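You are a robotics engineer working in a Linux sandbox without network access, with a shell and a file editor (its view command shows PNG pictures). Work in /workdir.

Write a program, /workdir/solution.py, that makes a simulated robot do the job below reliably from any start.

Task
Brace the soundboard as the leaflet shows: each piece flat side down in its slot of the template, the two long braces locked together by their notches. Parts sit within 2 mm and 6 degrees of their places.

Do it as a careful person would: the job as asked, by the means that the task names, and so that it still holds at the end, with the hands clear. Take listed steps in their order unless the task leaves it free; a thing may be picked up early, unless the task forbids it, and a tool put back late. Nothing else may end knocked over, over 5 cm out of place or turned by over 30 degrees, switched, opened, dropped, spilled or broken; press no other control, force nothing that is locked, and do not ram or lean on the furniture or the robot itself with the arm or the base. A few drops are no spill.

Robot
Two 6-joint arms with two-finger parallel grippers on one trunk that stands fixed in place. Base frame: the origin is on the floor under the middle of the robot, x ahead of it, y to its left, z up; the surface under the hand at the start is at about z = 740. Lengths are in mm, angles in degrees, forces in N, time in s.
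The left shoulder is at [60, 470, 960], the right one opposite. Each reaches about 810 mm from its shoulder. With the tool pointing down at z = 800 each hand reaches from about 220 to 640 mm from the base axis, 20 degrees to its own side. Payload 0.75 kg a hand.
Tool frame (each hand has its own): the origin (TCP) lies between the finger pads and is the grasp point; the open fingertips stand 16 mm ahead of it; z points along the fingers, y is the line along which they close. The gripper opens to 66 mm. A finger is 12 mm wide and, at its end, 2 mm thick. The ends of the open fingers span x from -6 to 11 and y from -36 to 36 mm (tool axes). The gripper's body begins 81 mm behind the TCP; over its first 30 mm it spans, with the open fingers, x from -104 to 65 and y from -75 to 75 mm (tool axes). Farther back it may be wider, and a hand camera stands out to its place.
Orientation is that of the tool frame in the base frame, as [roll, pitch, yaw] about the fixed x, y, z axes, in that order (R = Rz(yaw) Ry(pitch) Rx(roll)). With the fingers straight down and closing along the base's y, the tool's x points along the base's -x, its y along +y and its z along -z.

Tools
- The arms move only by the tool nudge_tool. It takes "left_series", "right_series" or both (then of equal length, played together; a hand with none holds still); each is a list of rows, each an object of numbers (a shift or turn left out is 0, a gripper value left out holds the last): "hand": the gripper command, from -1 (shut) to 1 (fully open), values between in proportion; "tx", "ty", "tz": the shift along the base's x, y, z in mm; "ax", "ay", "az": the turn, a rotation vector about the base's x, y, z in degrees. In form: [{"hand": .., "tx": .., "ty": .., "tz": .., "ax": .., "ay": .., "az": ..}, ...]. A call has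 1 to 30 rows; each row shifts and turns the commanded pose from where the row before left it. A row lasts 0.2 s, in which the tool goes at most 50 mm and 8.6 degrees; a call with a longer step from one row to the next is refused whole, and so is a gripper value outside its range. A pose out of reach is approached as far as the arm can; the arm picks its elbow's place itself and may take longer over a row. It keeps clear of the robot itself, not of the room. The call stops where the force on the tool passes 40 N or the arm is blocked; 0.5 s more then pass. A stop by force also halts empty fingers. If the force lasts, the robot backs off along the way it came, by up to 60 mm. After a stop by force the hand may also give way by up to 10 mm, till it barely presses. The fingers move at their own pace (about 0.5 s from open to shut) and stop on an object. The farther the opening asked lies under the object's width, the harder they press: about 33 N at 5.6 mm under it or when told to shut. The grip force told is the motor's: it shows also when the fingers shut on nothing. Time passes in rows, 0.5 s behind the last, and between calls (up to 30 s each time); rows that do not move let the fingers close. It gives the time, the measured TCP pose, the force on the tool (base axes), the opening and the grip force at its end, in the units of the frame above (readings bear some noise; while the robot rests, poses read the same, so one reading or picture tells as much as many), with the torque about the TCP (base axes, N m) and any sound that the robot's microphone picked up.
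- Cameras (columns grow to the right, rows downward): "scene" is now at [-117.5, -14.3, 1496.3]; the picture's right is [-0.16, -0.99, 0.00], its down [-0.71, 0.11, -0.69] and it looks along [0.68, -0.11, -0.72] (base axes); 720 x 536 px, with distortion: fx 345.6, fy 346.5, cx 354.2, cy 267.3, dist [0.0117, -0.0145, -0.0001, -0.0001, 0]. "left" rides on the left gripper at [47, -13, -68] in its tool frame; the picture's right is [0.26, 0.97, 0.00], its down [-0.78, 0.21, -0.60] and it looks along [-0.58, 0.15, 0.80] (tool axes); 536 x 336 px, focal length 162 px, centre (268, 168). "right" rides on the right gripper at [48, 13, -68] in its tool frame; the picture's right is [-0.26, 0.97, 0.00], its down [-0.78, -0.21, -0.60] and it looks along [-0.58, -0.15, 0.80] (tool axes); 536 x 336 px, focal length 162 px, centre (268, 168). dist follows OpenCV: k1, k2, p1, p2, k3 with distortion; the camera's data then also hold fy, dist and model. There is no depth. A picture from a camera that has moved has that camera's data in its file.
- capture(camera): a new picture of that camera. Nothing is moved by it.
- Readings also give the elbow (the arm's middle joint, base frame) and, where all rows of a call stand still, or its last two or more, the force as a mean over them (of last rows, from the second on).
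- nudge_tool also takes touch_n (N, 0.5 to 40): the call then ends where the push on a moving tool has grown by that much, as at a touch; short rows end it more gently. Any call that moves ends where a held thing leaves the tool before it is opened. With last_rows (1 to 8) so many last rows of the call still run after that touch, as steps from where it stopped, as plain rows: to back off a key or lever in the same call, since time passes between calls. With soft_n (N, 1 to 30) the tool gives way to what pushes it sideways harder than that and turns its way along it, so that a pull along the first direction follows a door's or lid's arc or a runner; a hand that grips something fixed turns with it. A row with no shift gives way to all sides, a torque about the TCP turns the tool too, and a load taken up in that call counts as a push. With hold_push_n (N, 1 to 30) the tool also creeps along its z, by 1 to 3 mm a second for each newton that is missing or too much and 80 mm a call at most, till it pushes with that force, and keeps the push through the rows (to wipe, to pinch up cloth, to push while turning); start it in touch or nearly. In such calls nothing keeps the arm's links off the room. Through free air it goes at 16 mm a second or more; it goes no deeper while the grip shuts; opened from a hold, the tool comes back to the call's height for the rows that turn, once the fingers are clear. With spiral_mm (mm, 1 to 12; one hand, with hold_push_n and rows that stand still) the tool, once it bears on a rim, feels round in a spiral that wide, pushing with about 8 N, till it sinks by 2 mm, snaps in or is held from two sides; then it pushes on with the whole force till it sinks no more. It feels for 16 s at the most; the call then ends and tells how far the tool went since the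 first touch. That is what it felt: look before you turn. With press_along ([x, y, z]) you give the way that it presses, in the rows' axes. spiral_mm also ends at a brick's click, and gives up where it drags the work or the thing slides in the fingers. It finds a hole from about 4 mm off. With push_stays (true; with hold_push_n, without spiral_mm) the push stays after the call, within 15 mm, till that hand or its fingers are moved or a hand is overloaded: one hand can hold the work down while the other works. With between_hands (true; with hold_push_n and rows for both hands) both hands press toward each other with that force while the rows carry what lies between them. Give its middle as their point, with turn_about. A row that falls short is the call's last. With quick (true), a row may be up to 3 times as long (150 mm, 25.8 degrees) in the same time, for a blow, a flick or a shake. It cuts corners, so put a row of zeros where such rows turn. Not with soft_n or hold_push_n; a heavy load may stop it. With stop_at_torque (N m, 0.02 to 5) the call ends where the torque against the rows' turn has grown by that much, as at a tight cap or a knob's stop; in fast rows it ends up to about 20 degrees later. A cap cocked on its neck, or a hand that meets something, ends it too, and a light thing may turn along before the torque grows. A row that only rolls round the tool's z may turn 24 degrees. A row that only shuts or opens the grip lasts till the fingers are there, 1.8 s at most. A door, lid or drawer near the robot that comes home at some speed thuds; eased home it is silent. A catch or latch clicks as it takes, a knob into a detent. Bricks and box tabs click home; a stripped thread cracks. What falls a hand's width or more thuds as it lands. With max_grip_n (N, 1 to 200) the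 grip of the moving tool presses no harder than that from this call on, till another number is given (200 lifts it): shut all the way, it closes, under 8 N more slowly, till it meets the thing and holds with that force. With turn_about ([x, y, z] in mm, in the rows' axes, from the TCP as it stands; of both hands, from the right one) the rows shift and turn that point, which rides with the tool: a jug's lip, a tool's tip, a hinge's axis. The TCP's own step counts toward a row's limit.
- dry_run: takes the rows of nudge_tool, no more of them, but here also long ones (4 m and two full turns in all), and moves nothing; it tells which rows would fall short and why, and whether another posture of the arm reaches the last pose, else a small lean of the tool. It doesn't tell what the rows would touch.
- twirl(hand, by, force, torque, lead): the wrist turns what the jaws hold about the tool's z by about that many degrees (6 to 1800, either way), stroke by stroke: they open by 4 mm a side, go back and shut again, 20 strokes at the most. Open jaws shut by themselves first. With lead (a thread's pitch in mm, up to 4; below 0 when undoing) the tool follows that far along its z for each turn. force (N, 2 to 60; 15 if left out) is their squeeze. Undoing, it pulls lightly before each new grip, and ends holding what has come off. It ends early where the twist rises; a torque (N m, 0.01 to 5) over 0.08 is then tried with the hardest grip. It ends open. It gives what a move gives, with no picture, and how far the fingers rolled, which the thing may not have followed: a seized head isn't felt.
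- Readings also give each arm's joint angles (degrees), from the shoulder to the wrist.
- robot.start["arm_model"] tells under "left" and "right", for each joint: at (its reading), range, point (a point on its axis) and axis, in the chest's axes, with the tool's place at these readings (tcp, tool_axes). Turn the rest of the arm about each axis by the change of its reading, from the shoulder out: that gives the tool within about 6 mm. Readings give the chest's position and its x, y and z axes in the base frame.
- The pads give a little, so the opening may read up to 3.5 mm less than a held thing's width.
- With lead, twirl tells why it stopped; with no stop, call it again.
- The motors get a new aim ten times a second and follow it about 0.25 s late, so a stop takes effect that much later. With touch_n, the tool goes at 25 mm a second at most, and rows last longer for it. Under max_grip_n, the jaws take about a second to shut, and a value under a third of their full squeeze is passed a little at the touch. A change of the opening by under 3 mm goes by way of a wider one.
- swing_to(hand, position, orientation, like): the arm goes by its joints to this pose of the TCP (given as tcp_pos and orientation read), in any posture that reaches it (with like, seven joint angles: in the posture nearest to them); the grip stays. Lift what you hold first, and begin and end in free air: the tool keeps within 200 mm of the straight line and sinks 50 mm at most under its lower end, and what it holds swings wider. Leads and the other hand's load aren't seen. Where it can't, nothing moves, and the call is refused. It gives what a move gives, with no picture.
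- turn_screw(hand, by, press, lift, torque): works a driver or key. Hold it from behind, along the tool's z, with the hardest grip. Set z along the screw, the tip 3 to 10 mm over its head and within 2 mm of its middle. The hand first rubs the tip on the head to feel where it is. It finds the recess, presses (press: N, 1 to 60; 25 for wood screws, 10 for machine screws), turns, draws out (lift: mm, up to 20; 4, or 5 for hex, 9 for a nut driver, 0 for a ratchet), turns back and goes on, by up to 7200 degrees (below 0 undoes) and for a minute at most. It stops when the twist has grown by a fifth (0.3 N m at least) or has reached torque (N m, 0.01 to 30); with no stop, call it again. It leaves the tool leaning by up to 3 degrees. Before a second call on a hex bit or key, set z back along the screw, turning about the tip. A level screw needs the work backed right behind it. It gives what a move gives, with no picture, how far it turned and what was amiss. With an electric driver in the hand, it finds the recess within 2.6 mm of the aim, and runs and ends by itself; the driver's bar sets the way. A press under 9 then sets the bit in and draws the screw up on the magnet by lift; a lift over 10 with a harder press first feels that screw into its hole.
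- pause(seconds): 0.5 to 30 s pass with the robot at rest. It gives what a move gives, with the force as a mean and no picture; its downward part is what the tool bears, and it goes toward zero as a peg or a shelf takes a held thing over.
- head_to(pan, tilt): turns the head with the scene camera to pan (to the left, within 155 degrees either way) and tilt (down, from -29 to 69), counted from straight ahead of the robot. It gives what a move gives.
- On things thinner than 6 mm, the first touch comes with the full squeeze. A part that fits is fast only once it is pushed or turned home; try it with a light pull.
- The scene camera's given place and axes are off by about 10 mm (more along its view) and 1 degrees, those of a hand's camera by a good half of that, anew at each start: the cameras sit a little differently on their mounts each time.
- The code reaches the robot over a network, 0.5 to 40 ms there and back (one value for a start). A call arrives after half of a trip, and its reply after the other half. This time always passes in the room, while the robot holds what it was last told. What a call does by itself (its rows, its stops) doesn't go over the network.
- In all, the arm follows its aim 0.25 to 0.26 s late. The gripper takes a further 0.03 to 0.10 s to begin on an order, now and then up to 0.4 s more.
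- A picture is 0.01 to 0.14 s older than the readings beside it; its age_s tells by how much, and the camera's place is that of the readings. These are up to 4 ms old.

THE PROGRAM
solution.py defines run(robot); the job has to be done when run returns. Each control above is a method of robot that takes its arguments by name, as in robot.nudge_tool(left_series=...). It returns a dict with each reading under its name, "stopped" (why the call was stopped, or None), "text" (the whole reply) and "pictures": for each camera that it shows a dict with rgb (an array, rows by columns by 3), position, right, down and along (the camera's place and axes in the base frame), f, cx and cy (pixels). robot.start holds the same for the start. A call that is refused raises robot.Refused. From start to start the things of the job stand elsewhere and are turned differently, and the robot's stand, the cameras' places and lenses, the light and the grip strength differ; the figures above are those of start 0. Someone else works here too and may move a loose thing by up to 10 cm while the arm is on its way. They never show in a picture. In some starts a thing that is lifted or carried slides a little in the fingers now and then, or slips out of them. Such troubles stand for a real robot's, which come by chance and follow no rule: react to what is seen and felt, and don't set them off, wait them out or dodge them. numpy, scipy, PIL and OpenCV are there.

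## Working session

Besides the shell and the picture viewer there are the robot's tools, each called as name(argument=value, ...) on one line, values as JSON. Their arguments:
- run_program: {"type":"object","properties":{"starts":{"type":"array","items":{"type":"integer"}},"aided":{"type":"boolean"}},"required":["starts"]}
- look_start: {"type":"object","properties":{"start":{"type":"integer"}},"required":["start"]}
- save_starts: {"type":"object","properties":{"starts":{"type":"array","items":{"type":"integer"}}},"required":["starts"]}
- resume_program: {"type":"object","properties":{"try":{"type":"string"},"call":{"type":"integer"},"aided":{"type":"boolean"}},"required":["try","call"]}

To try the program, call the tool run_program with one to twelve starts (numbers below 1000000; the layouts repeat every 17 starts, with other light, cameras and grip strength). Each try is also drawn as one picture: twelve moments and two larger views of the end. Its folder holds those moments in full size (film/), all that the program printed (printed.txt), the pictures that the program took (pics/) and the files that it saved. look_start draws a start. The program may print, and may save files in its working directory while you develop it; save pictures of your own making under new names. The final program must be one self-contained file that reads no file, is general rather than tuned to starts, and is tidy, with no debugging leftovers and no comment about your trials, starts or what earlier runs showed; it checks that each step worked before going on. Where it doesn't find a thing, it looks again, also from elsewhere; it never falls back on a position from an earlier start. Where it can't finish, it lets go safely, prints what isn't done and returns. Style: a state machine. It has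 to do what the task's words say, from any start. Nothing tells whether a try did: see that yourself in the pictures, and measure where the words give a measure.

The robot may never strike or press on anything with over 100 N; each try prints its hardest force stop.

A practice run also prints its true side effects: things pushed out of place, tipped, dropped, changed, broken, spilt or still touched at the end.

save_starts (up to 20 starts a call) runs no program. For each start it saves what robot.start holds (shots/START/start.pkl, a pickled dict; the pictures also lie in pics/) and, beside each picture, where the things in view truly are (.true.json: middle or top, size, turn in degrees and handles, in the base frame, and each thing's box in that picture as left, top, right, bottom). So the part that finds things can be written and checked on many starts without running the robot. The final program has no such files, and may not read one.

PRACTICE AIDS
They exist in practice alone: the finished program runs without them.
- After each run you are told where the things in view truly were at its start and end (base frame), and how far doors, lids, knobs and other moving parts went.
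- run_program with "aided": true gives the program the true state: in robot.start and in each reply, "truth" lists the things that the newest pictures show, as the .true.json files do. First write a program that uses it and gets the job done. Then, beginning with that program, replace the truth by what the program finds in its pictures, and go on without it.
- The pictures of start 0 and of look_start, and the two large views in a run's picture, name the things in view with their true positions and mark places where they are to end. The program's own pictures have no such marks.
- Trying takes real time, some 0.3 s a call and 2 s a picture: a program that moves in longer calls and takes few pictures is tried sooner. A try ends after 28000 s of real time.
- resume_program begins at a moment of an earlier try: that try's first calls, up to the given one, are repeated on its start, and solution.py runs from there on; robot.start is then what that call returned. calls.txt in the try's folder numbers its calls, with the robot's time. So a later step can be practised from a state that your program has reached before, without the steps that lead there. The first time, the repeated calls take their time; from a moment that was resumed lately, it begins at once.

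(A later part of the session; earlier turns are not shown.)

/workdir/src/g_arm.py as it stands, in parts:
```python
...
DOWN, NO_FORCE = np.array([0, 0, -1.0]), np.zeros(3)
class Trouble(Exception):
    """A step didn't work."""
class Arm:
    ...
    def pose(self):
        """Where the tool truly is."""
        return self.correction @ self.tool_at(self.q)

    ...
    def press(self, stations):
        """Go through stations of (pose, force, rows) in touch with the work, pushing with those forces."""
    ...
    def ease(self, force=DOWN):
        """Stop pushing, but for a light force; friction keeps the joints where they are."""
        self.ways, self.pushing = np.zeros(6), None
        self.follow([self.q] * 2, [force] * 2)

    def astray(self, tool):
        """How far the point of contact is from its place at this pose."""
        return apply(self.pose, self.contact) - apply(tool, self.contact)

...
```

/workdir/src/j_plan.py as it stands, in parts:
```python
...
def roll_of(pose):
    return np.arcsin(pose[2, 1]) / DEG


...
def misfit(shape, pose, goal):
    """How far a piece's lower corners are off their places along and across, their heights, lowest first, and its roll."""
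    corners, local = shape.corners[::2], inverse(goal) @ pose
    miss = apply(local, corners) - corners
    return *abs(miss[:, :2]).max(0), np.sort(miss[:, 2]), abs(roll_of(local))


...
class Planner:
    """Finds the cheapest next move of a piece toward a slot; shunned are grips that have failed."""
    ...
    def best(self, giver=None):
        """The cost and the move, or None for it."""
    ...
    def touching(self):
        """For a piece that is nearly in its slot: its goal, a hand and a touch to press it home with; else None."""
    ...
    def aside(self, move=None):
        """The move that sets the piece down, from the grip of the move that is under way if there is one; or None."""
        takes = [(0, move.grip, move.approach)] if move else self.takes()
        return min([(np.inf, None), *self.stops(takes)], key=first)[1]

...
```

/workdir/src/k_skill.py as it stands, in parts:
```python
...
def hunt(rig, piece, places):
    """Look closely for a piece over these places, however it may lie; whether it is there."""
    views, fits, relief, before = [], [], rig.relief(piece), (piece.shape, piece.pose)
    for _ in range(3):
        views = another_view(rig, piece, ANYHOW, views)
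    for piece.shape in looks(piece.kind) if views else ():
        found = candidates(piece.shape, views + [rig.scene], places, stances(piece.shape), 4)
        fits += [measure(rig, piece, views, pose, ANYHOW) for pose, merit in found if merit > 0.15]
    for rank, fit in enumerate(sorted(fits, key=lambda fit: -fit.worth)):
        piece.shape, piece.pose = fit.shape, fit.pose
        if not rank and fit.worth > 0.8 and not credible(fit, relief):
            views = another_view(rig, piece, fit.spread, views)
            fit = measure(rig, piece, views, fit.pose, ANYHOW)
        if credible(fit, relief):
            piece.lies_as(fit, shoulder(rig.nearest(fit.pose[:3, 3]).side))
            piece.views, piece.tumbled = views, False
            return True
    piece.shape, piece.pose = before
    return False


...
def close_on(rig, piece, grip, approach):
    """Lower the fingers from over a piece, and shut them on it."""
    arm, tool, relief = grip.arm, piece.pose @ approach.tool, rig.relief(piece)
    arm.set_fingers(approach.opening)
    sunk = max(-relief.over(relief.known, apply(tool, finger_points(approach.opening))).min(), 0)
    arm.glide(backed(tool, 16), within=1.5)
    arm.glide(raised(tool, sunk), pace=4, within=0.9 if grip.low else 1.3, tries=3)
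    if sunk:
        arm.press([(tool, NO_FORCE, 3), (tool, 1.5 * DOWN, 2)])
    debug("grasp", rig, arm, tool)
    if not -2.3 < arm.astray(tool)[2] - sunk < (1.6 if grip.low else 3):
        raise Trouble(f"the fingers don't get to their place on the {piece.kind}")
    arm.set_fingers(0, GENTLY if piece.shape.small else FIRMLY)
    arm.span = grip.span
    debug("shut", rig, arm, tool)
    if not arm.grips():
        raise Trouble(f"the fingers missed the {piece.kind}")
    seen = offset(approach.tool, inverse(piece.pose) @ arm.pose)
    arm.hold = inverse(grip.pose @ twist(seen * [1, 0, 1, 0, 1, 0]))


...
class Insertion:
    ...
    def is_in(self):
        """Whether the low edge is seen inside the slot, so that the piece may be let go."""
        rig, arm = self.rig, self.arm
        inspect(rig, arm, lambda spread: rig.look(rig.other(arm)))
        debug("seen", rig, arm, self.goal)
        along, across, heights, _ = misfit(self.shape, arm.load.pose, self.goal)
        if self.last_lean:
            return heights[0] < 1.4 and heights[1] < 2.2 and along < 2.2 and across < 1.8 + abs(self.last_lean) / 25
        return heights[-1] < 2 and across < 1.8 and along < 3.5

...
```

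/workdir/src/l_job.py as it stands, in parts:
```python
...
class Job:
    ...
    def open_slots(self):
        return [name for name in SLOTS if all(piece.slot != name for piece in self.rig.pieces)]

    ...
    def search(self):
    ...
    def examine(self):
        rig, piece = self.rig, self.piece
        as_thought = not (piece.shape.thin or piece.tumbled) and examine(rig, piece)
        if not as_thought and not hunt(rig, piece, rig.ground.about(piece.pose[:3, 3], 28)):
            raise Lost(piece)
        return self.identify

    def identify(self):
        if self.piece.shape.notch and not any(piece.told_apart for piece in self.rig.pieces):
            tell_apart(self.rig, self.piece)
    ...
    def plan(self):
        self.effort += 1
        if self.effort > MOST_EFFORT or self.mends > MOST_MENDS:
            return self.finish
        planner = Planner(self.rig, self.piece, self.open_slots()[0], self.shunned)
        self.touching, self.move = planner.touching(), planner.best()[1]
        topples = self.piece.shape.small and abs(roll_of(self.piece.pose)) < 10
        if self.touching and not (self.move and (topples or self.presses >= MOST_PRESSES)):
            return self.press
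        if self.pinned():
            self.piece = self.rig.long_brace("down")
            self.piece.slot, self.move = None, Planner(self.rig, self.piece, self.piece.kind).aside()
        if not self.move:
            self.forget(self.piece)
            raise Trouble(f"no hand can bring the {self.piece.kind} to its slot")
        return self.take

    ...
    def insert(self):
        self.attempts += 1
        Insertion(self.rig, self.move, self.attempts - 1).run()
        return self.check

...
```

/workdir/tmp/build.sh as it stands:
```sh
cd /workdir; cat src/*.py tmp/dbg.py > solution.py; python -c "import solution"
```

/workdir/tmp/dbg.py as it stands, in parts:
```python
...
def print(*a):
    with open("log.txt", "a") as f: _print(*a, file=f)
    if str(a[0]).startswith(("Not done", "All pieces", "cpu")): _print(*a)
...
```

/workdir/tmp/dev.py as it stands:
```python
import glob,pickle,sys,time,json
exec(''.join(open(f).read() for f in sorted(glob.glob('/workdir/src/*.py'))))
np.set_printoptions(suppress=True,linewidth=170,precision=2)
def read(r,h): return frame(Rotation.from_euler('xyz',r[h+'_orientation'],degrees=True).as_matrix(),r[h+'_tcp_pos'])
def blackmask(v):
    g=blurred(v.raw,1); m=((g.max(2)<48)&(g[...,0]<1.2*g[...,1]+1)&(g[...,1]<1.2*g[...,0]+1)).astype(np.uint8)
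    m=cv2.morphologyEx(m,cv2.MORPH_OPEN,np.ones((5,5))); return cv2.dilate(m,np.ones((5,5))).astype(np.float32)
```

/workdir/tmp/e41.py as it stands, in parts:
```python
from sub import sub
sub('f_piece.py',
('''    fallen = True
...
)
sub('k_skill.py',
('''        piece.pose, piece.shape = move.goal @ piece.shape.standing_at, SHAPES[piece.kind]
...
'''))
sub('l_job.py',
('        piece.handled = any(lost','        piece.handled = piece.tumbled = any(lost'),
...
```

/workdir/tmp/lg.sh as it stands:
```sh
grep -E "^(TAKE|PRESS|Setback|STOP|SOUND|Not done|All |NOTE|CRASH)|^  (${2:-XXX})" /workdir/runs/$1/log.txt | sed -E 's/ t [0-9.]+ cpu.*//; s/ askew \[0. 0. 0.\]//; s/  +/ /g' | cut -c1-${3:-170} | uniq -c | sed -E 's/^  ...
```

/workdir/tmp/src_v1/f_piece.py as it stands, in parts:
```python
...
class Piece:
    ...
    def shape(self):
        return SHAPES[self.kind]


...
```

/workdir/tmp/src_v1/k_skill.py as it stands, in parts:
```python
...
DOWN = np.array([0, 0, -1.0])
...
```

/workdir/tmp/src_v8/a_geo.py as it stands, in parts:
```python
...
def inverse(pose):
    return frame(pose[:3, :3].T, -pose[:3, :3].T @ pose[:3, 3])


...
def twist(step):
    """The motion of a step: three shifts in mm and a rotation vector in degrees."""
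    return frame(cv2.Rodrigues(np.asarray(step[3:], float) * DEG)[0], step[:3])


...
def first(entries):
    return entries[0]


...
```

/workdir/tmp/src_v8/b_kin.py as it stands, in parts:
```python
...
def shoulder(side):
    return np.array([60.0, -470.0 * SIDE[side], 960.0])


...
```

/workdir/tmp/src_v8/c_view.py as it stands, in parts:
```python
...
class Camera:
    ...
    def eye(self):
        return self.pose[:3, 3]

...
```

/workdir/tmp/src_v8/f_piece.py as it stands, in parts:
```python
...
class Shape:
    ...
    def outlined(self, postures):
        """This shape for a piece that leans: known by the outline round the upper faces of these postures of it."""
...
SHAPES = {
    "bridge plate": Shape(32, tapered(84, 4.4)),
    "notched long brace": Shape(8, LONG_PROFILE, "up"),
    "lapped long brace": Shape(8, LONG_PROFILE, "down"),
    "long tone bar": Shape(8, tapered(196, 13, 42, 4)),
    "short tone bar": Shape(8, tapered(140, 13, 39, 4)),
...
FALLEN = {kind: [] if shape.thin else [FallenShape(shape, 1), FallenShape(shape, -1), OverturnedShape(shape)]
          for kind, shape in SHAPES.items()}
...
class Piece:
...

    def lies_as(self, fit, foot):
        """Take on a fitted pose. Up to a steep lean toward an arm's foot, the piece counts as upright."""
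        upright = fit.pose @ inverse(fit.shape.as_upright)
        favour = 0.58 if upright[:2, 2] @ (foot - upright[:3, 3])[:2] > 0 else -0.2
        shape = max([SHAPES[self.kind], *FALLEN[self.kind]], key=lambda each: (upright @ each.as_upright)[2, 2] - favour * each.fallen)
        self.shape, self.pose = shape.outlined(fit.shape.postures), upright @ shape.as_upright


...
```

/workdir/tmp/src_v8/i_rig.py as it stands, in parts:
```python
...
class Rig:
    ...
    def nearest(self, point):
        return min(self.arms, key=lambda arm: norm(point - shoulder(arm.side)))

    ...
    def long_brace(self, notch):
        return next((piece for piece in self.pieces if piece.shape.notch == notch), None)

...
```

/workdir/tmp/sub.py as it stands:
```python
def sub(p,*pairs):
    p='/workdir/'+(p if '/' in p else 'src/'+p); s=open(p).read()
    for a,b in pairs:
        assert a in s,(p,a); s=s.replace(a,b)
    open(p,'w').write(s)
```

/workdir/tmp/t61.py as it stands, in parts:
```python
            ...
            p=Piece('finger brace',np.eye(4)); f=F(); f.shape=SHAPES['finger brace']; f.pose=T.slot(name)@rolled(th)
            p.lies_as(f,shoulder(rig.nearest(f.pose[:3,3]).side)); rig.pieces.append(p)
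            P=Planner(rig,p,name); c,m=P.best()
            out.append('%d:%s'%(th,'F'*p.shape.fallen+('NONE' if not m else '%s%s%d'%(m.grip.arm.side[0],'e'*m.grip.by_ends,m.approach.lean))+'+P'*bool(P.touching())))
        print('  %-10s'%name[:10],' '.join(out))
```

```bash
cd /workdir; bash tmp/lg.sh 026_start145 "grasp|shut|hover|landed|slid|flat|seen|opened|CHECK|fit" 150 | grep -B14 -A3 -m2 "Setback" | cut -c1-150; echo ======; bash tmp/lg.sh 026_start150 "grasp|shut|firm|flat|seen|CHECK" 170 | grep -B5 -A1 "Setback"; echo =====;  bash tmp/lg.sh 026_start176 "grasp|shut|firm|flat|seen|CHECK|opened" 170 | grep -B9 -A1 "Setback"
```

```text
TAKE finger brace [554. -53.7 755. ] yaw 135 tilt 0 left along 0 heading 180 pitch 46 h 9.1 open 20 -> far lower finger brace lean 0.0 call 81
 fit008 finger brace [-0.67 -0.26 -0.14 0.25 0.04 0.09] sd [0.15 0.12 0.23 0.62 0.24 0.17] hits [58, 39] [58, 39] share 1.00 strain 1 [1, 1]
 grasp [-1.1 0.14 0.38 0.1 -0.33 -0.29] F [-8.5 8.9 3.5] open 20.4 call 88
 shut [-1.36 -0.15 0.5 0.14 -0.42 -0.14] F [-4.7 6.9 2.9] open 6.0 call 89
 fit009 finger brace [ 2.51 0.32 -0.91 0.04 1.9 0.24] sd [1.4 0.25 0.95 0.76 2.48 0.46] hits [11] [17] share 0.65 strain 3 [1]
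 fit010 finger brace [-0.86 0.16 0.25 -0.04 1.72 0.14] sd [0.25 0.19 0.25 0.75 0.64 0.46] hits [10, 12] [13, 12] share 0.88 strain 1 [1, 1]
 hover [ 2.19 2.06 8.99 13.54 -3.85 -0.59] F [-5.3 3. -0.4] open 6.1 call 101
 landed [ 2.93 0.78 1.24 13.29 -3.93 -0.7 ] F [-5.9 4.1 6.1] open 6.1 call 102
 slid 7.5 [ 2.61 0.58 1.29 13.37 -4.04 -0.83] F [-3.6 -7.3 6.7] open 6.1 call 108
 slid 1.5 [-1.13 -0.73 2.9 13.05 -2.72 -0.56] F [-5.6 -0.6 7.2] open 6.1 call 109
 flat [ 0.12 -15.17 1.47 -0.31 0.27 1.26] F [-2.5 5.9 13.5] open 6.1 call 110
 fit011 finger brace [ 0.6 -0.22 0.77 0.21 -1.01 -0.09] sd [1.44 0.26 0.94 0.76 2.44 0.46] hits [11] [13] share 0.85 strain 1 [1]
 fit012 finger brace [ 0.31 -0.25 1.28 0.22 0.51 -0.06] sd [0.26 0.19 0.21 0.74 0.52 0.46] hits [11, 19] [13, 20] share 0.91 strain 2 [1, 1]
 seen [ -0.26 -14.63 2.66 0.02 0.83 1.13] F [-2.5 5.9 13.5] open 6.1 call 112
Setback: the finger brace didn't go in
 fit013 finger brace [-0.74 -0.24 -0.27 0.27 0.54 -0.07] sd [1.46 0.25 1.03 0.76 2.46 0.47] hits [10] [13] share 0.77 strain 1 [1]
 fit014 finger brace [-0.14 -0.18 -0.49 0.3 -0.76 -0.07] sd [0.27 0.19 0.22 0.75 0.66 0.46] hits [10, 19] [13, 19] share 0.91 strain 1 [1, 1]
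 hover [ -2.25 -1.09 7.66 -13.53 3.72 -0.54] F [ 7.5 -9.2 -6.7] open 6.1 call 122
 landed [ -3.32 -0.76 1.6 -13.17 4.12 -0.46] F [-5.9 7.6 5.6] open 6.1 call 123
 slid 6.0 [ -3.52 -0.31 1.48 -13.49 4.14 -0.13] F [5.6 3. 5.3] open 6.1 call 128
 slid 9.0 [ -0.57 -0.85 1.35 -13.56 2.79 -0.22] F [ 6.2 -1.7 7.9] open 6.1 call 135
 flat [-0.2 -0.22 0.1 -0.32 -0.28 0.04] F [ 1.2 -1.2 8.6] open 6.1 call 136
 fit015 finger brace [-1.77 0.42 -0.63 -0.04 0.83 0.24] sd [1.44 0.25 0.95 0.75 2.41 0.46] hits [14] [15] share 0.93 strain 2 [1]
 fit016 finger brace [-0.93 0.51 1.19 -0.06 4.16 0.37] sd [0.24 0.19 0.18 0.74 0.54 0.45] hits [13, 20] [13, 20] share 1.00 strain 6 [1, 1]
 seen [-1.28 0.48 1.1 -0.39 3.83 0.31] F [ 1.2 -1.2 8.6] open 6.1 call 138
Setback: the finger brace didn't go in
 fit017 finger brace [ 3.31 0.35 -0.49 0.02 1.33 0.26] sd [1.31 0.24 1.03 0.77 2.52 0.46] hits [11] [17] share 0.65 strain 3 [1]
 fit018 finger brace [ 0.11 0.04 -0.48 -0.12 -0.07 0.01] sd [0.18 0.21 0.16 0.76 0.43 0.45] hits [5, 21] [15, 21] share 0.72 strain 1 [1, 1]
 hover [-2.68 0.87 7.89 13.49 4.12 0.77] F [ 9.7 -9.5 -5.3] open 6.1 call 151
======
Setback: the finger brace isn't where it should be
TAKE finger brace [ 651.5 -306.2 740.1] yaw 175 tilt 0 right along 0 heading 180 pitch 20 h 7.2 open 20 -> far upper finger brace lean 13.5 call 55
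 grasp [ 0.61 -0.11 0.33 0.09 0.09 0.23] F [-5.7 -1.6 1.9] open 20.1 call 63
 shut [ 2.42 -1.15 2.62 0.29 0.48 -0.07] F [-1.3 0. 1. ] open 6.5 call 64
 firm [ 1.23 0.91 14.87 0.19 -0.21 -0.15] F [ 8.8 3.3 -4.5] open 6.5 call 66
 flat [ 0.32 0.62 2.16 13.69 0.25 0.06] F [ 1.9 1. 10.3] open 6.4 call 84
 seen [-1.21 0.45 2.99 13.76 -1.66 -0.06] F [ 1.9 1. 10.3] open 6.4 call 86
Setback: the finger brace didn't go in
 flat [ 0.97 0.18 3.13 13.32 -0.11 -0.22] F [-5.2 -5.1 11.5] open 6.5 call 108
 seen [ 0.49 -0.16 3.05 13.4 -0.06 -0.16] F [-5.2 -5.1 11.5] open 6.5 call 110
Setback: the finger brace didn't go in
 flat [ 1.34 1.83 1.14 13.61 0.32 -0.14] F [6.7 2.5 8.9] open 6.3 call 133
 seen [-0.43 2.1 1.96 13.64 -1.48 -0.25] F [6.7 2.5 8.9] open 6.3 call 135
Setback: the finger brace didn't go in
 flat [ 1.12 1.92 1.63 13.94 0.13 0.02] F [12.6 4.3 9.6] open 6.1 call 159
 seen [-0.91 2.17 1.56 13.8 -0.92 0.04] F [12.6 4.3 9.6] open 6.1 call 161
 CHECK finger brace side 1.9 [0.17 0.22 1.76 1.81] blur 1.90 share 0.50 2 [-0.64 1.65 0.99 13.07 0.11 0.4 ]
 CHECK finger brace side 1.7 [-0.23 0.38 1.28 1.89] blur 0.63 share 0.36 3 [-0.11 1.53 0.83 12.46 -0.81 -0.15]
 CHECK finger brace side 1.4 [0.06 0.42 1.49 1.85] blur 0.49 share 0.34 4 [-0.11 1.25 0.95 11.8 -0.47 -0.06]
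Setback: the finger brace isn't where it should be
TAKE finger brace top side [ 615.1 -164.7 757.5] yaw 90 tilt 55 right along 0 heading 90 pitch 20 h 2.9 open 57 -> STOP [ 370. -109. 740.] lean 0 call 184
 grasp [ 2.5 -0.82 -3.18 0.01 0.35 -0.27] F [-6.9 -3.7 10.9] open 57.2 call 195
 shut [ 2.86 0.37 -3.76 0.11 0.15 0.3 ] F [-7.2 -1.8 13.6] open 34.1 call 196
Setback: the fingers missed the finger brace
TAKE finger brace top side [ 615.1 -164.1 757.7] yaw 90 tilt 55 right along 0 heading 90 pitch 28 h 3.5 open 57 -> STOP [370. -69. 740.] lean 0 call 210
=====
 grasp [-0.06 -0.34 -0.71 -0.22 0.18 -0.07] F [-11.2 -5.3 1.9] open 20.2 call 175
 shut [-0.22 0.4 2.11 0.07 -0.1 -0.07] F [4.7 3.3 4.6] open 6.0 call 176
 firm [ 0.96 0.35 15.72 10.19 -0.16 0.21] F [ 7.5 4.4 -2.8] open 5.9 call 178
 flat [-0.72 0.43 0.52 13.69 0.06 -0.09] F [3. 0.9 7.5] open 5.9 call 197
 seen [-0.37 0.22 1.18 13.62 -1.38 -0.04] F [3. 0.9 7.5] open 5.9 call 199
 opened [ 0.4 3.46 3.37 14.07 -0.98 -0.36] F [1.3 0.4 3.4] open 22.5 call 201
 CHECK finger brace side 0.5 [-1.93 -1.91 0.16 0.18] blur 1.57 share 1.00 2 [-0.27 0.43 -0.88 -0.19 -2.72 -0.23]
 CHECK finger brace side 1.4 [-0.32 -0.31 2.86 2.87] blur 0.33 share 1.00 3 [ 1.26 -0.25 1.28 -0.11 -4.14 -0.5 ]
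 CHECK finger brace side 1.3 [-0.33 -0.3 2.89 2.92] blur 0.30 share 1.00 4 [ 1.24 -0.21 1.29 0.24 -4.2 -0.51]
Setback: the finger brace isn't seated
TAKE finger brace [595.1 -90.2 756.3] yaw -91 tilt 4 right along 0 heading 180 pitch 28 h 7.8 open 20 askew [ 9. -0. -5.] -> far upper finger brace lean 13.5 call 211
```

```bash
cd /workdir; cat > tmp/t64.py <<'E'
import glob,re,sys,numpy as np
np.set_printoptions(precision=1,suppress=True,linewidth=200)
for pre in sys.argv[1:]:
    D=[];S=[]
    for f in sorted(glob.glob('/workdir/runs/%s*/log.txt'%pre)):
        g=None
        for l in open(f):
            if l.startswith('  grasp'): g=np.array(re.findall(r'\[([^\]]*)\]',l)[0].split(),float)
            if l.startswith('  shut') and g is not None:
                s=np.array(re.findall(r'\[([^\]]*)\]',l)[0].split(),float); D.append(s-g); S.append(s)
    if not D: continue
    D=np.array(D);S=np.array(S);print(pre,len(D),'dz',np.sort(D[:,2]));print('z',np.sort(S[:,2])); print(np.c_[(S-D)[:,:3],D[:,:3]][D[:,2]>1.3])
E
python tmp/t64.py 025 026; bash tmp/lg.sh 026_start150 "grasp|shut|firm|flat|seen|CHECK|down" 170 | sed -n 22,45p; bash tmp/lg.sh 026_start145 "grasp|shut|firm|flat|seen|CHECK|down" 170 | sed -n 8,40p
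```

```text
025 92 dz [-6.2 -5.1 -4.6 -3.6 -2.3 -2.1 -2.  -1.7 -1.6 -1.4 -1.2 -1.2 -1.1 -1.1 -1.1 -1.  -1.  -0.9 -0.9 -0.9 -0.8 -0.8 -0.8 -0.7 -0.7 -0.5 -0.5 -0.4 -0.4 -0.4 -0.3 -0.3 -0.3 -0.3 -0.3 -0.2 -0.2 -0.2 -0.1
 -0.1 -0.1 -0.1 -0.1 -0.1 -0.1 -0.  -0.   0.   0.   0.   0.   0.   0.1  0.1  0.1  0.1  0.1  0.1  0.1  0.1  0.1  0.1  0.1  0.2  0.2  0.2  0.2  0.3  0.3  0.4  0.4  0.4  0.4  0.4  0.4  0.4  0.4  0.5
  0.5  0.5  0.5  0.5  0.6  0.6  0.6  0.7  0.8  0.9  0.9  1.   1.1  1.3]
z [-6.6 -6.5 -4.8 -4.4 -2.9 -2.9 -2.5 -2.3 -2.2 -1.9 -1.8 -1.8 -1.7 -1.5 -1.5 -1.5 -1.3 -1.2 -1.  -1.  -0.9 -0.9 -0.8 -0.8 -0.7 -0.6 -0.5 -0.4 -0.4 -0.4 -0.4 -0.3 -0.3 -0.2 -0.2 -0.2 -0.2 -0.2 -0.2
 -0.1 -0.1 -0.1 -0.1 -0.1 -0.1 -0.1 -0.  -0.   0.   0.   0.   0.   0.1  0.1  0.1  0.1  0.1  0.1  0.2  0.2  0.3  0.3  0.3  0.3  0.3  0.3  0.3  0.3  0.4  0.4  0.4  0.5  0.5  0.5  0.5  0.5  0.6  0.6
  0.6  0.7  0.7  0.7  0.7  0.8  0.8  0.8  0.9  0.9  0.9  1.   1.1  1.5]
[]
026 96 dz [-3.1 -2.5 -1.8 -1.7 -1.  -1.  -1.  -0.9 -0.8 -0.8 -0.8 -0.8 -0.6 -0.6 -0.6 -0.5 -0.5 -0.4 -0.4 -0.3 -0.3 -0.2 -0.2 -0.1 -0.1 -0.1 -0.1 -0.1 -0.1 -0.1 -0.1 -0.  -0.  -0.   0.   0.   0.   0.   0.1
  0.1  0.1  0.1  0.1  0.1  0.1  0.2  0.2  0.2  0.2  0.2  0.2  0.2  0.2  0.2  0.2  0.3  0.3  0.3  0.3  0.4  0.4  0.4  0.4  0.4  0.5  0.6  0.6  0.6  0.6  0.6  0.7  0.7  0.7  0.7  0.8  0.8  0.8  0.8
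  0.8  0.9  0.9  0.9  1.1  1.1  1.1  1.2  1.3  1.4  1.4  1.5  1.6  1.8  1.8  1.9  2.3  2.8]
z [-3.8 -2.8 -2.2 -2.1 -1.6 -1.5 -1.5 -1.3 -1.2 -1.1 -1.1 -1.1 -1.  -0.9 -0.8 -0.7 -0.6 -0.6 -0.6 -0.5 -0.5 -0.5 -0.5 -0.4 -0.4 -0.3 -0.3 -0.2 -0.2 -0.2 -0.1 -0.1 -0.1 -0.1 -0.1 -0.1 -0.  -0.   0.
  0.   0.   0.1  0.1  0.1  0.1  0.1  0.1  0.2  0.2  0.2  0.2  0.2  0.3  0.3  0.3  0.3  0.4  0.4  0.4  0.4  0.5  0.5  0.5  0.5  0.5  0.5  0.5  0.6  0.6  0.6  0.6  0.7  0.7  0.7  0.7  0.8  0.8  0.9
  1.   1.   1.   1.   1.   1.1  1.2  1.2  1.3  1.3  1.4  1.4  1.5  1.6  1.6  2.1  2.2  2.6]
[[-1.4  1.6 -2.6  0.8 -2.9  1.5]
 [ 0.6 -0.1  0.3  1.8 -1.   2.3]
 [-0.1 -1.  -0.3  1.1  2.1  1.9]
 [ 0.5  0.6  0.3  1.5 -2.4  1.8]
 [ 0.1 -0.3 -0.2 -0.2  0.4  1.6]
 [-0.1 -0.3 -0.7 -0.2  0.7  2.8]
 [-0.9 -0.6 -0.7  1.6  0.7  1.8]
 [ 0.4  0.4 -0.1  0.3 -0.3  1.3]
 [ 0.1  0.4 -0.3  0.1 -0.1  1.4]
 [-0.5 -0.9 -0.6 -1.   0.1  1.4]]
 grasp [ 2.5 -0.82 -3.18 0.01 0.35 -0.27] F [-6.9 -3.7 10.9] open 57.2 call 195
 shut [ 2.86 0.37 -3.76 0.11 0.15 0.3 ] F [-7.2 -1.8 13.6] open 34.1 call 196
Setback: the fingers missed the finger brace
TAKE finger brace top side [ 615.1 -164.1 757.7] yaw 90 tilt 55 right along 0 heading 90 pitch 28 h 3.5 open 57 -> STOP [370. -69. 740.] lean 0 call 210
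 grasp [ 2.85 -0.89 -2.61 0.2 0.44 0.27] F [-7.2 -5.6 7.7] open 56.8 call 222
 shut [ 4.35 0.43 -2.06 0.02 0.54 0.44] F [-4.8 -4.7 5.2] open 43.3 call 223
 firm [ 0.83 -15.09 10.05 -0.11 0.05 -0.63] F [ 8.5 5.6 -3.4] open 42.9 call 225
 down [ 1.05 1.04 -0.09 -0.13 0.23 -0.45] F [-1.4 -1.3 7.6] open 42.9 call 232
TAKE finger brace [368.1 -69.7 739.8] yaw -92 tilt 0 right along 0 heading 180 pitch 10 h 6.4 open 20 -> far upper finger brace lean 13.5 call 240
 grasp [-0.24 -0.52 0.53 0.21 -0.17 0.02] F [ 1.6 1.7 -2. ] open 20.1 call 248
 shut [-1.34 -0.21 -0.51 0.02 -0.27 0.12] F [ 0.9 -0.9 0.2] open 6.2 call 249
 firm [-0.29 -0.17 16.24 -0.14 0.04 0.05] F [-0.7 0. -2.5] open 5.6 call 251
 flat [ 0.03 0.01 -0.9 13.6 0.49 -0.03] F [ 4. 2.1 10.4] open 5.6 call 268
 seen [-1.18 0.4 -0.03 13.58 -1.15 -0.02] F [ 4. 2.1 10.4] open 5.6 call 270
 CHECK finger brace side 1.0 [0.03 0.11 0.31 0.39] blur 1.61 share 0.98 2 [-0.94 0.01 0.21 -0.66 -0.38 0.2 ]
 CHECK finger brace side 0.9 [-0.03 0. 0.21 0.24] blur 0.34 share 0.97 3 [-0.92 0.15 0.1 0.26 -0.31 0.03]
NOTE trial done 1
TAKE finger brace [ 612.2 -164.8 755. ] yaw -91 tilt 0 right along 0 heading 180 pitch 20 h 7.2 open 20 askew [ 9. -0. -3.] -> far upper finger brace lean 13.5 call 281
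 grasp [ 0.72 -0.05 -0.03 -0.13 -0.14 -0.04] F [-10.9 -4.1 2.7] open 20.7 call 288
 shut [ 0.58 -0.07 0.66 -0.02 -0.23 -0.02] F [-3.8 -0.7 5.6] open 6.5 call 289
 firm [-0.5 3.1 20.09 10.54 0.08 0.1 ] F [ 6.7 3.3 -3.6] open 5.8 call 291
 flat [ 0.36 0.41 -0.36 13.53 0.26 -0.06] F [5.2 1.9 6.8] open 5.8 call 314
 seen [-1.02 0.5 0.04 13.46 -1.1 -0.13] F [5.2 1.9 6.8] open 5.8 call 316
 CHECK finger brace side 1.0 [0.21 0.21 0.28 0.28] blur 1.63 share 0.98 2 [-0.93 -0.01 0.25 -0.51 -0. 0.58]
NOTE trial done 1
TAKE finger brace [554. -53.7 755. ] yaw 135 tilt 0 left along 0 heading 180 pitch 46 h 9.1 open 20 -> far lower finger brace lean 0.0 call 81
 grasp [-1.1 0.14 0.38 0.1 -0.33 -0.29] F [-8.5 8.9 3.5] open 20.4 call 88
 shut [-1.36 -0.15 0.5 0.14 -0.42 -0.14] F [-4.7 6.9 2.9] open 6.0 call 89
 firm [ 2.45 -0.22 13.52 0.13 -0.4 0.1 ] F [ 8.7 -8.9 -5.1] open 6.1 call 91
 flat [ 0.12 -15.17 1.47 -0.31 0.27 1.26] F [-2.5 5.9 13.5] open 6.1 call 110
 seen [ -0.26 -14.63 2.66 0.02 0.83 1.13] F [-2.5 5.9 13.5] open 6.1 call 112
Setback: the finger brace didn't go in
 flat [-0.2 -0.22 0.1 -0.32 -0.28 0.04] F [ 1.2 -1.2 8.6] open 6.1 call 136
 seen [-1.28 0.48 1.1 -0.39 3.83 0.31] F [ 1.2 -1.2 8.6] open 6.1 call 138
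Setback: the finger brace didn't go in
 flat [ 0.46 0.3 0.37 -0.47 -0.11 -0.01] F [-5.8 5.7 10. ] open 6.1 call 167
 seen [ 0.43 -0.3 -0.26 0.3 1.44 -0.34] F [-5.8 5.7 10. ] open 6.1 call 169
 CHECK finger brace side 0.7 [-0.29 -0.09 0.38 0.58] blur 0.56 share 0.99 2 [ 0.67 0.23 0.15 1.69 0.86 -0.4 ]
NOTE trial done 2
TAKE finger brace [554. -53.7 755. ] yaw 135 tilt 0 left along 0 heading 180 pitch 41 h 8.8 open 20 -> far lower finger brace lean 0.0 call 176
 grasp [ 0.04 -0.48 -0.62 -0.02 0.06 0.03] F [-8.7 8.5 3.4] open 20.5 call 182
 shut [-0.3 -0.31 -0.48 -0.1 -0.06 -0.2 ] F [-7.9 9.3 2.6] open 6.5 call 183
 firm [-0.11 0.44 15.14 0.27 -0.09 0.29] F [ 9.4 -9.5 -4. ] open 6.5 call 185
 flat [ 0.81 0.02 -0.74 -0.33 -0.14 0.11] F [-2.5 4. 10.3] open 6.5 call 204
 seen [-0.2 -0.22 -0.08 0.39 1.08 -0.13] F [-2.5 4. 10.3] open 6.5 call 206
 CHECK finger brace side 0.6 [-0.1 0.06 0.61 0.78] blur 0.55 share 1.00 2 [-0.55 0.09 0.34 1.38 0.93 -0.16]
NOTE trial done 3
TAKE finger brace [554. -53.7 755. ] yaw 135 tilt 0 left along 0 heading 180 pitch 41 h 8.8 open 20 -> far lower finger brace lean 0.0 call 213
 grasp [ 0.07 -0.04 -0.02 -0.07 -0.06 -0.2 ] F [-7.6 7.9 3.3] open 19.9 call 219
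 shut [-0.62 -0.05 0.04 -0.07 -0.16 -0.19] F [-7.2 7.1 2.8] open 6.2 call 220
 firm [ 0.92 0.04 14.5 0.14 0. 0.26] F [ 11.6 -11.3 -4.6] open 5.9 call 222
 flat [ 0.29 -0.14 -0.38 -0.22 -0.31 -0.01] F [-0.8 2. 8.9] open 5.9 call 245
 seen [-0.01 -0.33 -0.15 0.22 0.47 -0.14] F [-0.8 2. 8.9] open 5.9 call 247
 CHECK finger brace side 0.5 [-0.11 0.06 0.44 0.61] blur 0.58 share 0.99 2 [ 0.06 0.35 0.25 1.41 0.71 -0.45]
NOTE trial done 4
TAKE finger brace [554. -53.7 755. ] yaw 135 tilt 0 left along 0 heading 180 pitch 46 h 9.1 open 20 -> far lower finger brace lean 0.0 call 254
 grasp [ 0.69 0.01 0.53 -0.02 -0.11 0.41] F [-7.7 7.9 3.8] open 20.0 call 260
```

```bash
cd /workdir; cat > tmp/t65.py <<'E'
import re,sys
sys.path.insert(0,'/workdir/tmp')
from dev import *
rows=[]
for pre in sys.argv[1:]:
    for f in sorted(glob.glob('/workdir/runs/%s*/log.txt'%pre)):
        L=open(f).read().split('\n'); lean=0
        for i,l in enumerate(L):
            if l.startswith('TAKE'): lean=float(re.search(r'lean (\S+)',l).group(1)) if 'finger' in l[:20] else 0
            if l.startswith('  seen') and lean:
                v=np.array(re.findall(r'\[([^\]]*)\]',l)[0].split(),float)
                al,ac,h,_=misfit(SHAPES['finger brace'],twist(v),np.eye(4))
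                res='ok'
                for m in L[i+1:]:
                    if m.startswith('Setback'): res=m[26:45]; break
                    if m.startswith(('TAKE','PRESS','All','Not','NOTE trial')): break
                rows.append((abs(lean),al,ac,h[0],h[1],res,f.split('/')[3]))
for lo,hi in ((10,15),(15,24),(24,40)):
    R=[r for r in rows if lo<r[0]<hi]; ok=np.array([r[1:5] for r in R if r[5]=='ok'])
    if len(ok): print(lo,hi,len(R),len(ok),'ok percentiles 50/90/97/100\n',np.percentile(ok,[50,90,97,100],axis=0))
    for r in R:
        if r[5]!='ok': print('   ',np.round(r[:5],1),r[5:])
E
cd tmp; python t65.py 022 023 024 025 026
```

```text
10 15 199 174 ok percentiles 50/90/97/100
 [[ 1.03  0.69 -0.88 -0.36]
 [ 1.63  1.06 -0.34  0.71]
 [ 1.87  1.32 -0.07  1.05]
 [ 2.16  1.52  1.15  1.86]]
    [13.5  0.3  1.3  1.1  1.4] ("isn't where it shou", '022_start139')
    [13.5  1.3  0.8 -1.5 -1.1] ("isn't seated", '022_start151')
    [13.5  0.9  5.1 11.5 13.1] ("didn't go in", '022_start151')
    [13.5  2.7  1.8 14.7 15.3] ("didn't go in", '022_start151')
    [13.5  4.4  4.3 15.7 16.2] ("didn't go in", '022_start151')
    [13.5 38.9 29.8 -4.7 -3.2] ("didn't go in", '022_start151')
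    [13.5  0.5  0.9 -1.5 -0.6] (' has left its slot', '022_start151')
    [13.5  0.5  0.8  0.8  1.3] ("isn't seated", '024_start173')
    [13.5  0.8  0.6 -0.6 -0.2] ("isn't seated", '024_start182')
    [13.5  1.2  0.3 -0.9 -0.7] ("isn't seated", '024_start185')
    [13.5  0.7  0.3 -0.4 -0.1] ("isn't seated", '024_start185')
    [13.5  0.6  0.3 -0.2  0. ] ("isn't seated", '024_start185')
    [13.5  0.6  0.4 -0.2  0. ] ("isn't seated", '024_start185')
    [13.5  0.7  0.6 -0.6 -0.6] ("isn't seated", '024_start185')
    [13.5  0.7  0.7 -0.7 -0.4] ("isn't where it shou", '024_start185')
    [13.5  0.9  0.5 -0.3 -0.1] ("isn't seated", '024_start185')
    [13.5  0.8  0.5 -2.3 -0.8] ("isn't seated", '025_start119')
    [13.5  0.8  1.   0.4  2.2] ("didn't go in", '025_start119')
    [13.5  9.5  6.9 -0.6  1.1] ("didn't go in", '025_start182')
    [13.5  1.2  0.6  1.5  2.8] ("didn't go in", '026_start150')
    [13.5  0.5  0.3  2.2  2.3] ("didn't go in", '026_start150')
    [13.5  0.4  2.4  0.6  1.7] ("didn't go in", '026_start150')
    [13.5  0.9  2.3  0.4  1.1] ("isn't where it shou", '026_start150')
    [13.5  0.4  0.4 -0.2  0.9] ("isn't seated", '026_start176')
    [13.5  2.3  1.1 -2.2 -1. ] ("didn't go in", '026_start185')
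    [29.   1.6  1.3  0.8  0.8] ("isn't seated", '022_start150')
    [29.   2.2  1.7 -0.   0.8] ("didn't go in", '022_start151')
    [29.   0.3  2.6  0.6  0.6] ("isn't seated", '022_start151')
    [29.   2.2  1.7 -1.6 -1.2] ("isn't seated", '024_start184')
    [29.   2.5  0.6 -1.3 -1.1] ("didn't go in", '024_start185')
    [29.   0.6  1.3 -1.5 -1.2] ("isn't seated", '024_start185')
    [29.   1.7  1.6 -1.4 -1.2] ("isn't seated", '024_start185')
    [29.   1.6  1.4 -1.1 -1.1] ("isn't seated", '024_start185')
```

```bash
cd /workdir/tmp; python - <<'E'
from sub import sub
sub('k_skill.py',
('''            return heights[0] < 1.4 and heights[1] < 2.2 and along < 2.2 and across < 1.8 + abs(self.last_lean) / 25
''','''            return heights[0] < 0.7 and heights[1] < 2 and along < 2.6 and across < 1.2 + abs(self.last_lean) / 25
'''),
('''    if sunk:
        arm.press([(tool, NO_FORCE, 3), (tool, 1.5 * DOWN, 2)])
''','''    if sunk:
        arm.press([(tool, NO_FORCE, 3), (tool, 1.5 * DOWN, 2)])
    elif piece.shape.small:
        arm.ease(NO_FORCE)
'''),
('''        raise Trouble(f"the fingers missed the {piece.kind}")
''','''        raise Trouble(f"the fingers missed the {piece.kind}")
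    if not grip.low and arm.astray(tool)[2] < -2.3:
        raise Trouble(f"the fingers have sunk too low on the {piece.kind}")
'''))
E
python t18.py 14 15 6
```

```text
start 14 [563. -72.] front -208
   bridge plate             r a10 h180 p20 sk0 c4.1 lean-Q3 [84, None, None] 0.2s
   far lower finger brace   r a0 h0 p20 sk15 lean26 c15.2 lean-Q3 [38, 34, 34] 0.8s
   far upper finger brace   r a0 h180 p20 sk0 lean13 c4.3 0.6s
start 15 [548. -63.] front -212
   far lower finger brace   r a0 h180 p20 sk15 lean-26 c13.3 0.8s
   far upper finger brace   r a0 h0 p10 sk14 lean-13 c2.7 0.5s
start 6 [554. -21.] front -210
   bridge plate             r a-10 h0 p28 sk0 ->[-80. -90.] c8.5 | l a-10 h180 p20 sk0 c1.7 lean-Q3 [67, 27, 27] 1.0s
   far lower finger brace   r a0 h180 p28 sk29 ->[ 120. -190.] c11.8 | l a0 h0 p46 sk0 c5.3 1.3s
   near lower finger brace  r a0 h0 p20 sk15 c2.1 0.5s
   far upper finger brace   r a0 h180 p20 sk15 lean13 c3.6 0.5s
```

```bash
cd /workdir/tmp; python - <<'E'
from sub import sub
sub('f_piece.py',
('''    def lies_as(self, fit, foot):
        """Take on a fitted pose. Up to a steep lean toward an arm's foot, the piece counts as upright."""
        upright = fit.pose @ inverse(fit.shape.as_upright)
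        favour = 0.58 if upright[:2, 2] @ (foot - upright[:3, 3])[:2] > 0 else -0.2
        shape = max([SHAPES[self.kind], *FALLEN[self.kind]], key=lambda each: (upright @ each.as_upright)[2, 2] - favour * each.fallen)
        self.shape, self.pose = shape.outlined(fit.shape.postures), upright @ shape.as_upright
''','''    def aspects(self, foot):
        """The shapes and poses that the piece may be handled as, the best first. One that leans has two, and is
        rather handled as upright if it leans toward the arm's foot."""
        upright = self.pose @ inverse(self.shape.as_upright)
        toward = upright[:2, 2] @ (foot - upright[:3, 3])[:2] > 0
        favour = -0.2 if not toward else 0.1 if self.shape.small else 0.58
        ways = sorted(((shape.outlined(self.shape.postures), upright @ shape.as_upright) for shape in [SHAPES[self.kind], *FALLEN[self.kind]]),
                      key=lambda way: favour * way[0].fallen - way[1][2, 2])
        return ways[:1] + [(shape, pose) for shape, pose in ways[1:2] if pose[2, 2] > 0.3]
'''))
sub('k_skill.py',
('''            piece.lies_as(fit, shoulder(rig.nearest(fit.pose[:3, 3]).side))
''',''))
sub('l_job.py',
('''        planner = Planner(self.rig, self.piece, self.open_slots()[0], self.shunned)
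        self.touching, self.move = planner.touching(), planner.best()[1]
        topples = self.piece.shape.small and abs(roll_of(self.piece.pose)) < 10
''','''        rig, piece = self.rig, self.piece
        for piece.shape, piece.pose in piece.aspects(shoulder(rig.nearest(piece.pose[:3, 3]).side)):
            planner = Planner(rig, piece, self.open_slots()[0], self.shunned)
            self.touching, self.move = planner.touching(), planner.best()[1]
            if self.touching or self.move:
                break
        topples = piece.shape.small and abs(roll_of(piece.pose)) < 10
'''),
('''            self.piece = self.rig.long_brace("down")
            self.piece.slot, self.move = None, Planner(self.rig, self.piece, self.piece.kind).aside()''',
'''            self.piece = rig.long_brace("down")
            self.piece.slot, self.move = None, Planner(rig, self.piece, self.piece.kind).aside()'''))
E
grep -n "lies_as\|\.plain\|postures\|\.notch" ../src/*.py | cut -c1-170
```

```text
../src/f_piece.py:16:        self.plain, self.postures, self.profile = self, [self], np.array(profile, float)
../src/f_piece.py:18:        self.length, self.width, self.notch = length, width, notch
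../src/f_piece.py:53:    def outlined(self, postures):
../src/f_piece.py:54:        """This shape for a piece that leans: known by the outline round the upper faces of these postures of it."""
../src/f_piece.py:55:        shape, frames = copy.copy(self), [inverse(self.as_upright) @ each.as_upright for each in postures]
../src/f_piece.py:56:        shape.postures, shape.at_end = postures, np.concatenate([each.at_end for each in postures])
../src/f_piece.py:57:        shape.points = np.vstack([apply(pose, each.points) for pose, each in zip(frames, postures)])
../src/f_piece.py:59:            np.array([each.faces, each.outwards, each.tangents]) @ pose[:3, :3].T for pose, each in zip(frames, postures)])
../src/f_piece.py:61:        coarse = np.vstack([each.coarse + i * len(postures[0].points) for i, each in enumerate(postures)])
../src/f_piece.py:203:        ways = sorted(((shape.outlined(self.shape.postures), upright @ shape.as_upright) for shape in [SHAPES[self.kind], *FALLEN[self.kind]]),
../src/h_bench.py:121:    rolls = (25, 38, 50) if shape.postures[1:] else (0, -20, 20, 40) if shape.fallen else (0, -22, 22, -45, 45)
../src/h_bench.py:123:    if shape.postures[1:]:
../src/i_rig.py:41:        return next((piece for piece in self.pieces if piece.shape.notch == notch), None)
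../src/j_plan.py:84:        alongs = (48, 66, 85) if shape.upright.notch else (shape.upright.profile[2, 0] - 7) * np.array([-1, 1])
../src/j_plan.py:89:    alongs = ((-40, -20, 0) if shape.notch else (-8, 0, 8) if shape.small
../src/j_plan.py:123:    lean = 8.0 if shape.notch == "down" else np.arctan((2.0 if shape.thin else 1.3) / (shape.width - 1.6)) / DEG
../src/j_plan.py:129:        pitches = [0] if shape.notch == "down" else np.array([DIP, -DIP]) / shape.length / DEG
../src/j_plan.py:144:        self.goals = [rig.template.slot(slot) @ turn("z", yaw) for yaw in ((0,) if shape.notch else (0, 180))]
../src/j_plan.py:261:        if shape.notch:
../src/j_plan.py:262:            x = NOTCH_AT if shape.notch == "down" else x * (abs(x - NOTCH_AT) > 14)
../src/k_skill.py:49:    return (fit.worth > 0.72 and hits[-2:][0] > 0.35 * len(shape.plain.points)
../src/k_skill.py:80:    arm, notch = rig.nearest(piece.pose[:3, 3]), piece.shape.notch
../src/k_skill.py:103:        if other.shape.notch:
../src/k_skill.py:197:    arm.load, piece.shape = piece, piece.shape.plain
../src/k_skill.py:303:        if self.shape.notch == "down":
../src/k_skill.py:412:        elif self.shape.notch == "down":
../src/l_job.py:61:        return (self.piece.shape.notch == "up" and lapped is not None
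../src/l_job.py:126:        if self.piece.shape.notch and not any(piece.told_apart for piece in self.rig.pieces):
../src/l_job.py:188:            if piece.shape.notch == "down":
```

```bash
cd /workdir/tmp; python - <<'E'
from sub import sub
sub('k_skill.py',
('''            piece.views, piece.tumbled = views, False
''','''            piece.pose, piece.views, piece.tumbled = fit.pose, views, False
'''))
sub('tmp/t61.py',
('''p.lies_as(f,shoulder(rig.nearest(f.pose[:3,3]).side)); rig.pieces.append(p)
            P=Planner(rig,p,name); c,m=P.best()
''','''p.shape,p.pose=f.shape,f.pose; rig.pieces.append(p)
            for p.shape,p.pose in p.aspects(shoulder(rig.nearest(f.pose[:3,3]).side)):
                P=Planner(rig,p,name); c,m=P.best()
                if m or P.touching(): break
'''))
E
python t61.py 0 14; cd ..; bash tmp/build.sh; cat src/*.py | grep -v debug > tmp/clean.py; python -c "
import sys; sys.path.insert(0,'tmp'); import clean"
```

```text
layout 0 [ 505. -125.]
  far lower  -90:Fr0 -70:Fr-10 -60:Fr-15 -48:Fr-21 -35:Fr-27 -22:r31+P 1:r10+P 22:r-10+P 35:r-18 48:r-25 60:r-31 70:r-31 90:Fr0
  near lower -90:Fr0 -70:Fr-10 -60:Fr-15 -48:Fr-21 -35:r18 -22:r10+P 1:r0+P 22:r-10+P 35:r-18 48:r-25 60:Fr-15 70:Fr-10 90:Fr0
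  far upper  -90:Fr0 -70:Fr-10 -60:Fr-15 -48:Fre0 -35:r18 -22:r10+P 1:r0+P 22:r-10+P 35:r-18 48:r-31 60:Fr-15 70:Fr-10 90:Fr0
  near upper -90:Fr0 -70:Fr-10 -60:Fr-15 -48:Fr-21 -35:r18 -22:r10+P 1:r0+P 22:r-10+P 35:r-18 48:r-31 60:Fr-15 70:Fr-10 90:Fr0
layout 14 [563. -72.]
  far lower  -90:Fr0 -70:NONE -60:NONE -48:NONE -35:Fr-27 -22:NONE+P 1:r31+P 22:r10+P 35:r0 48:r-18 60:r-31 70:r-31 90:Fr0
  near lower -90:Fr0 -70:Fr-10 -60:Fr-15 -48:Fr-21 -35:r18 -22:r10+P 1:r0+P 22:r-10+P 35:r-18 48:r-25 60:Fr-15 70:Fr-10 90:Fr0
  far upper  -90:Fr0 -70:Fr-10 -60:Fr-15 -48:Fr-21 -35:r31 -22:r25+P 1:r0+P 22:r-10+P 35:r-18 48:r-25 60:Fr-30 70:Fr-20 90:Fr0
  near upper -90:Fr0 -70:Fr-10 -60:Fr-15 -48:Fr-21 -35:r18 -22:r10+P 1:r0+P 22:r-10+P 35:r-18 48:r-25 60:Fr-15 70:Fr-10 90:Fr0
```

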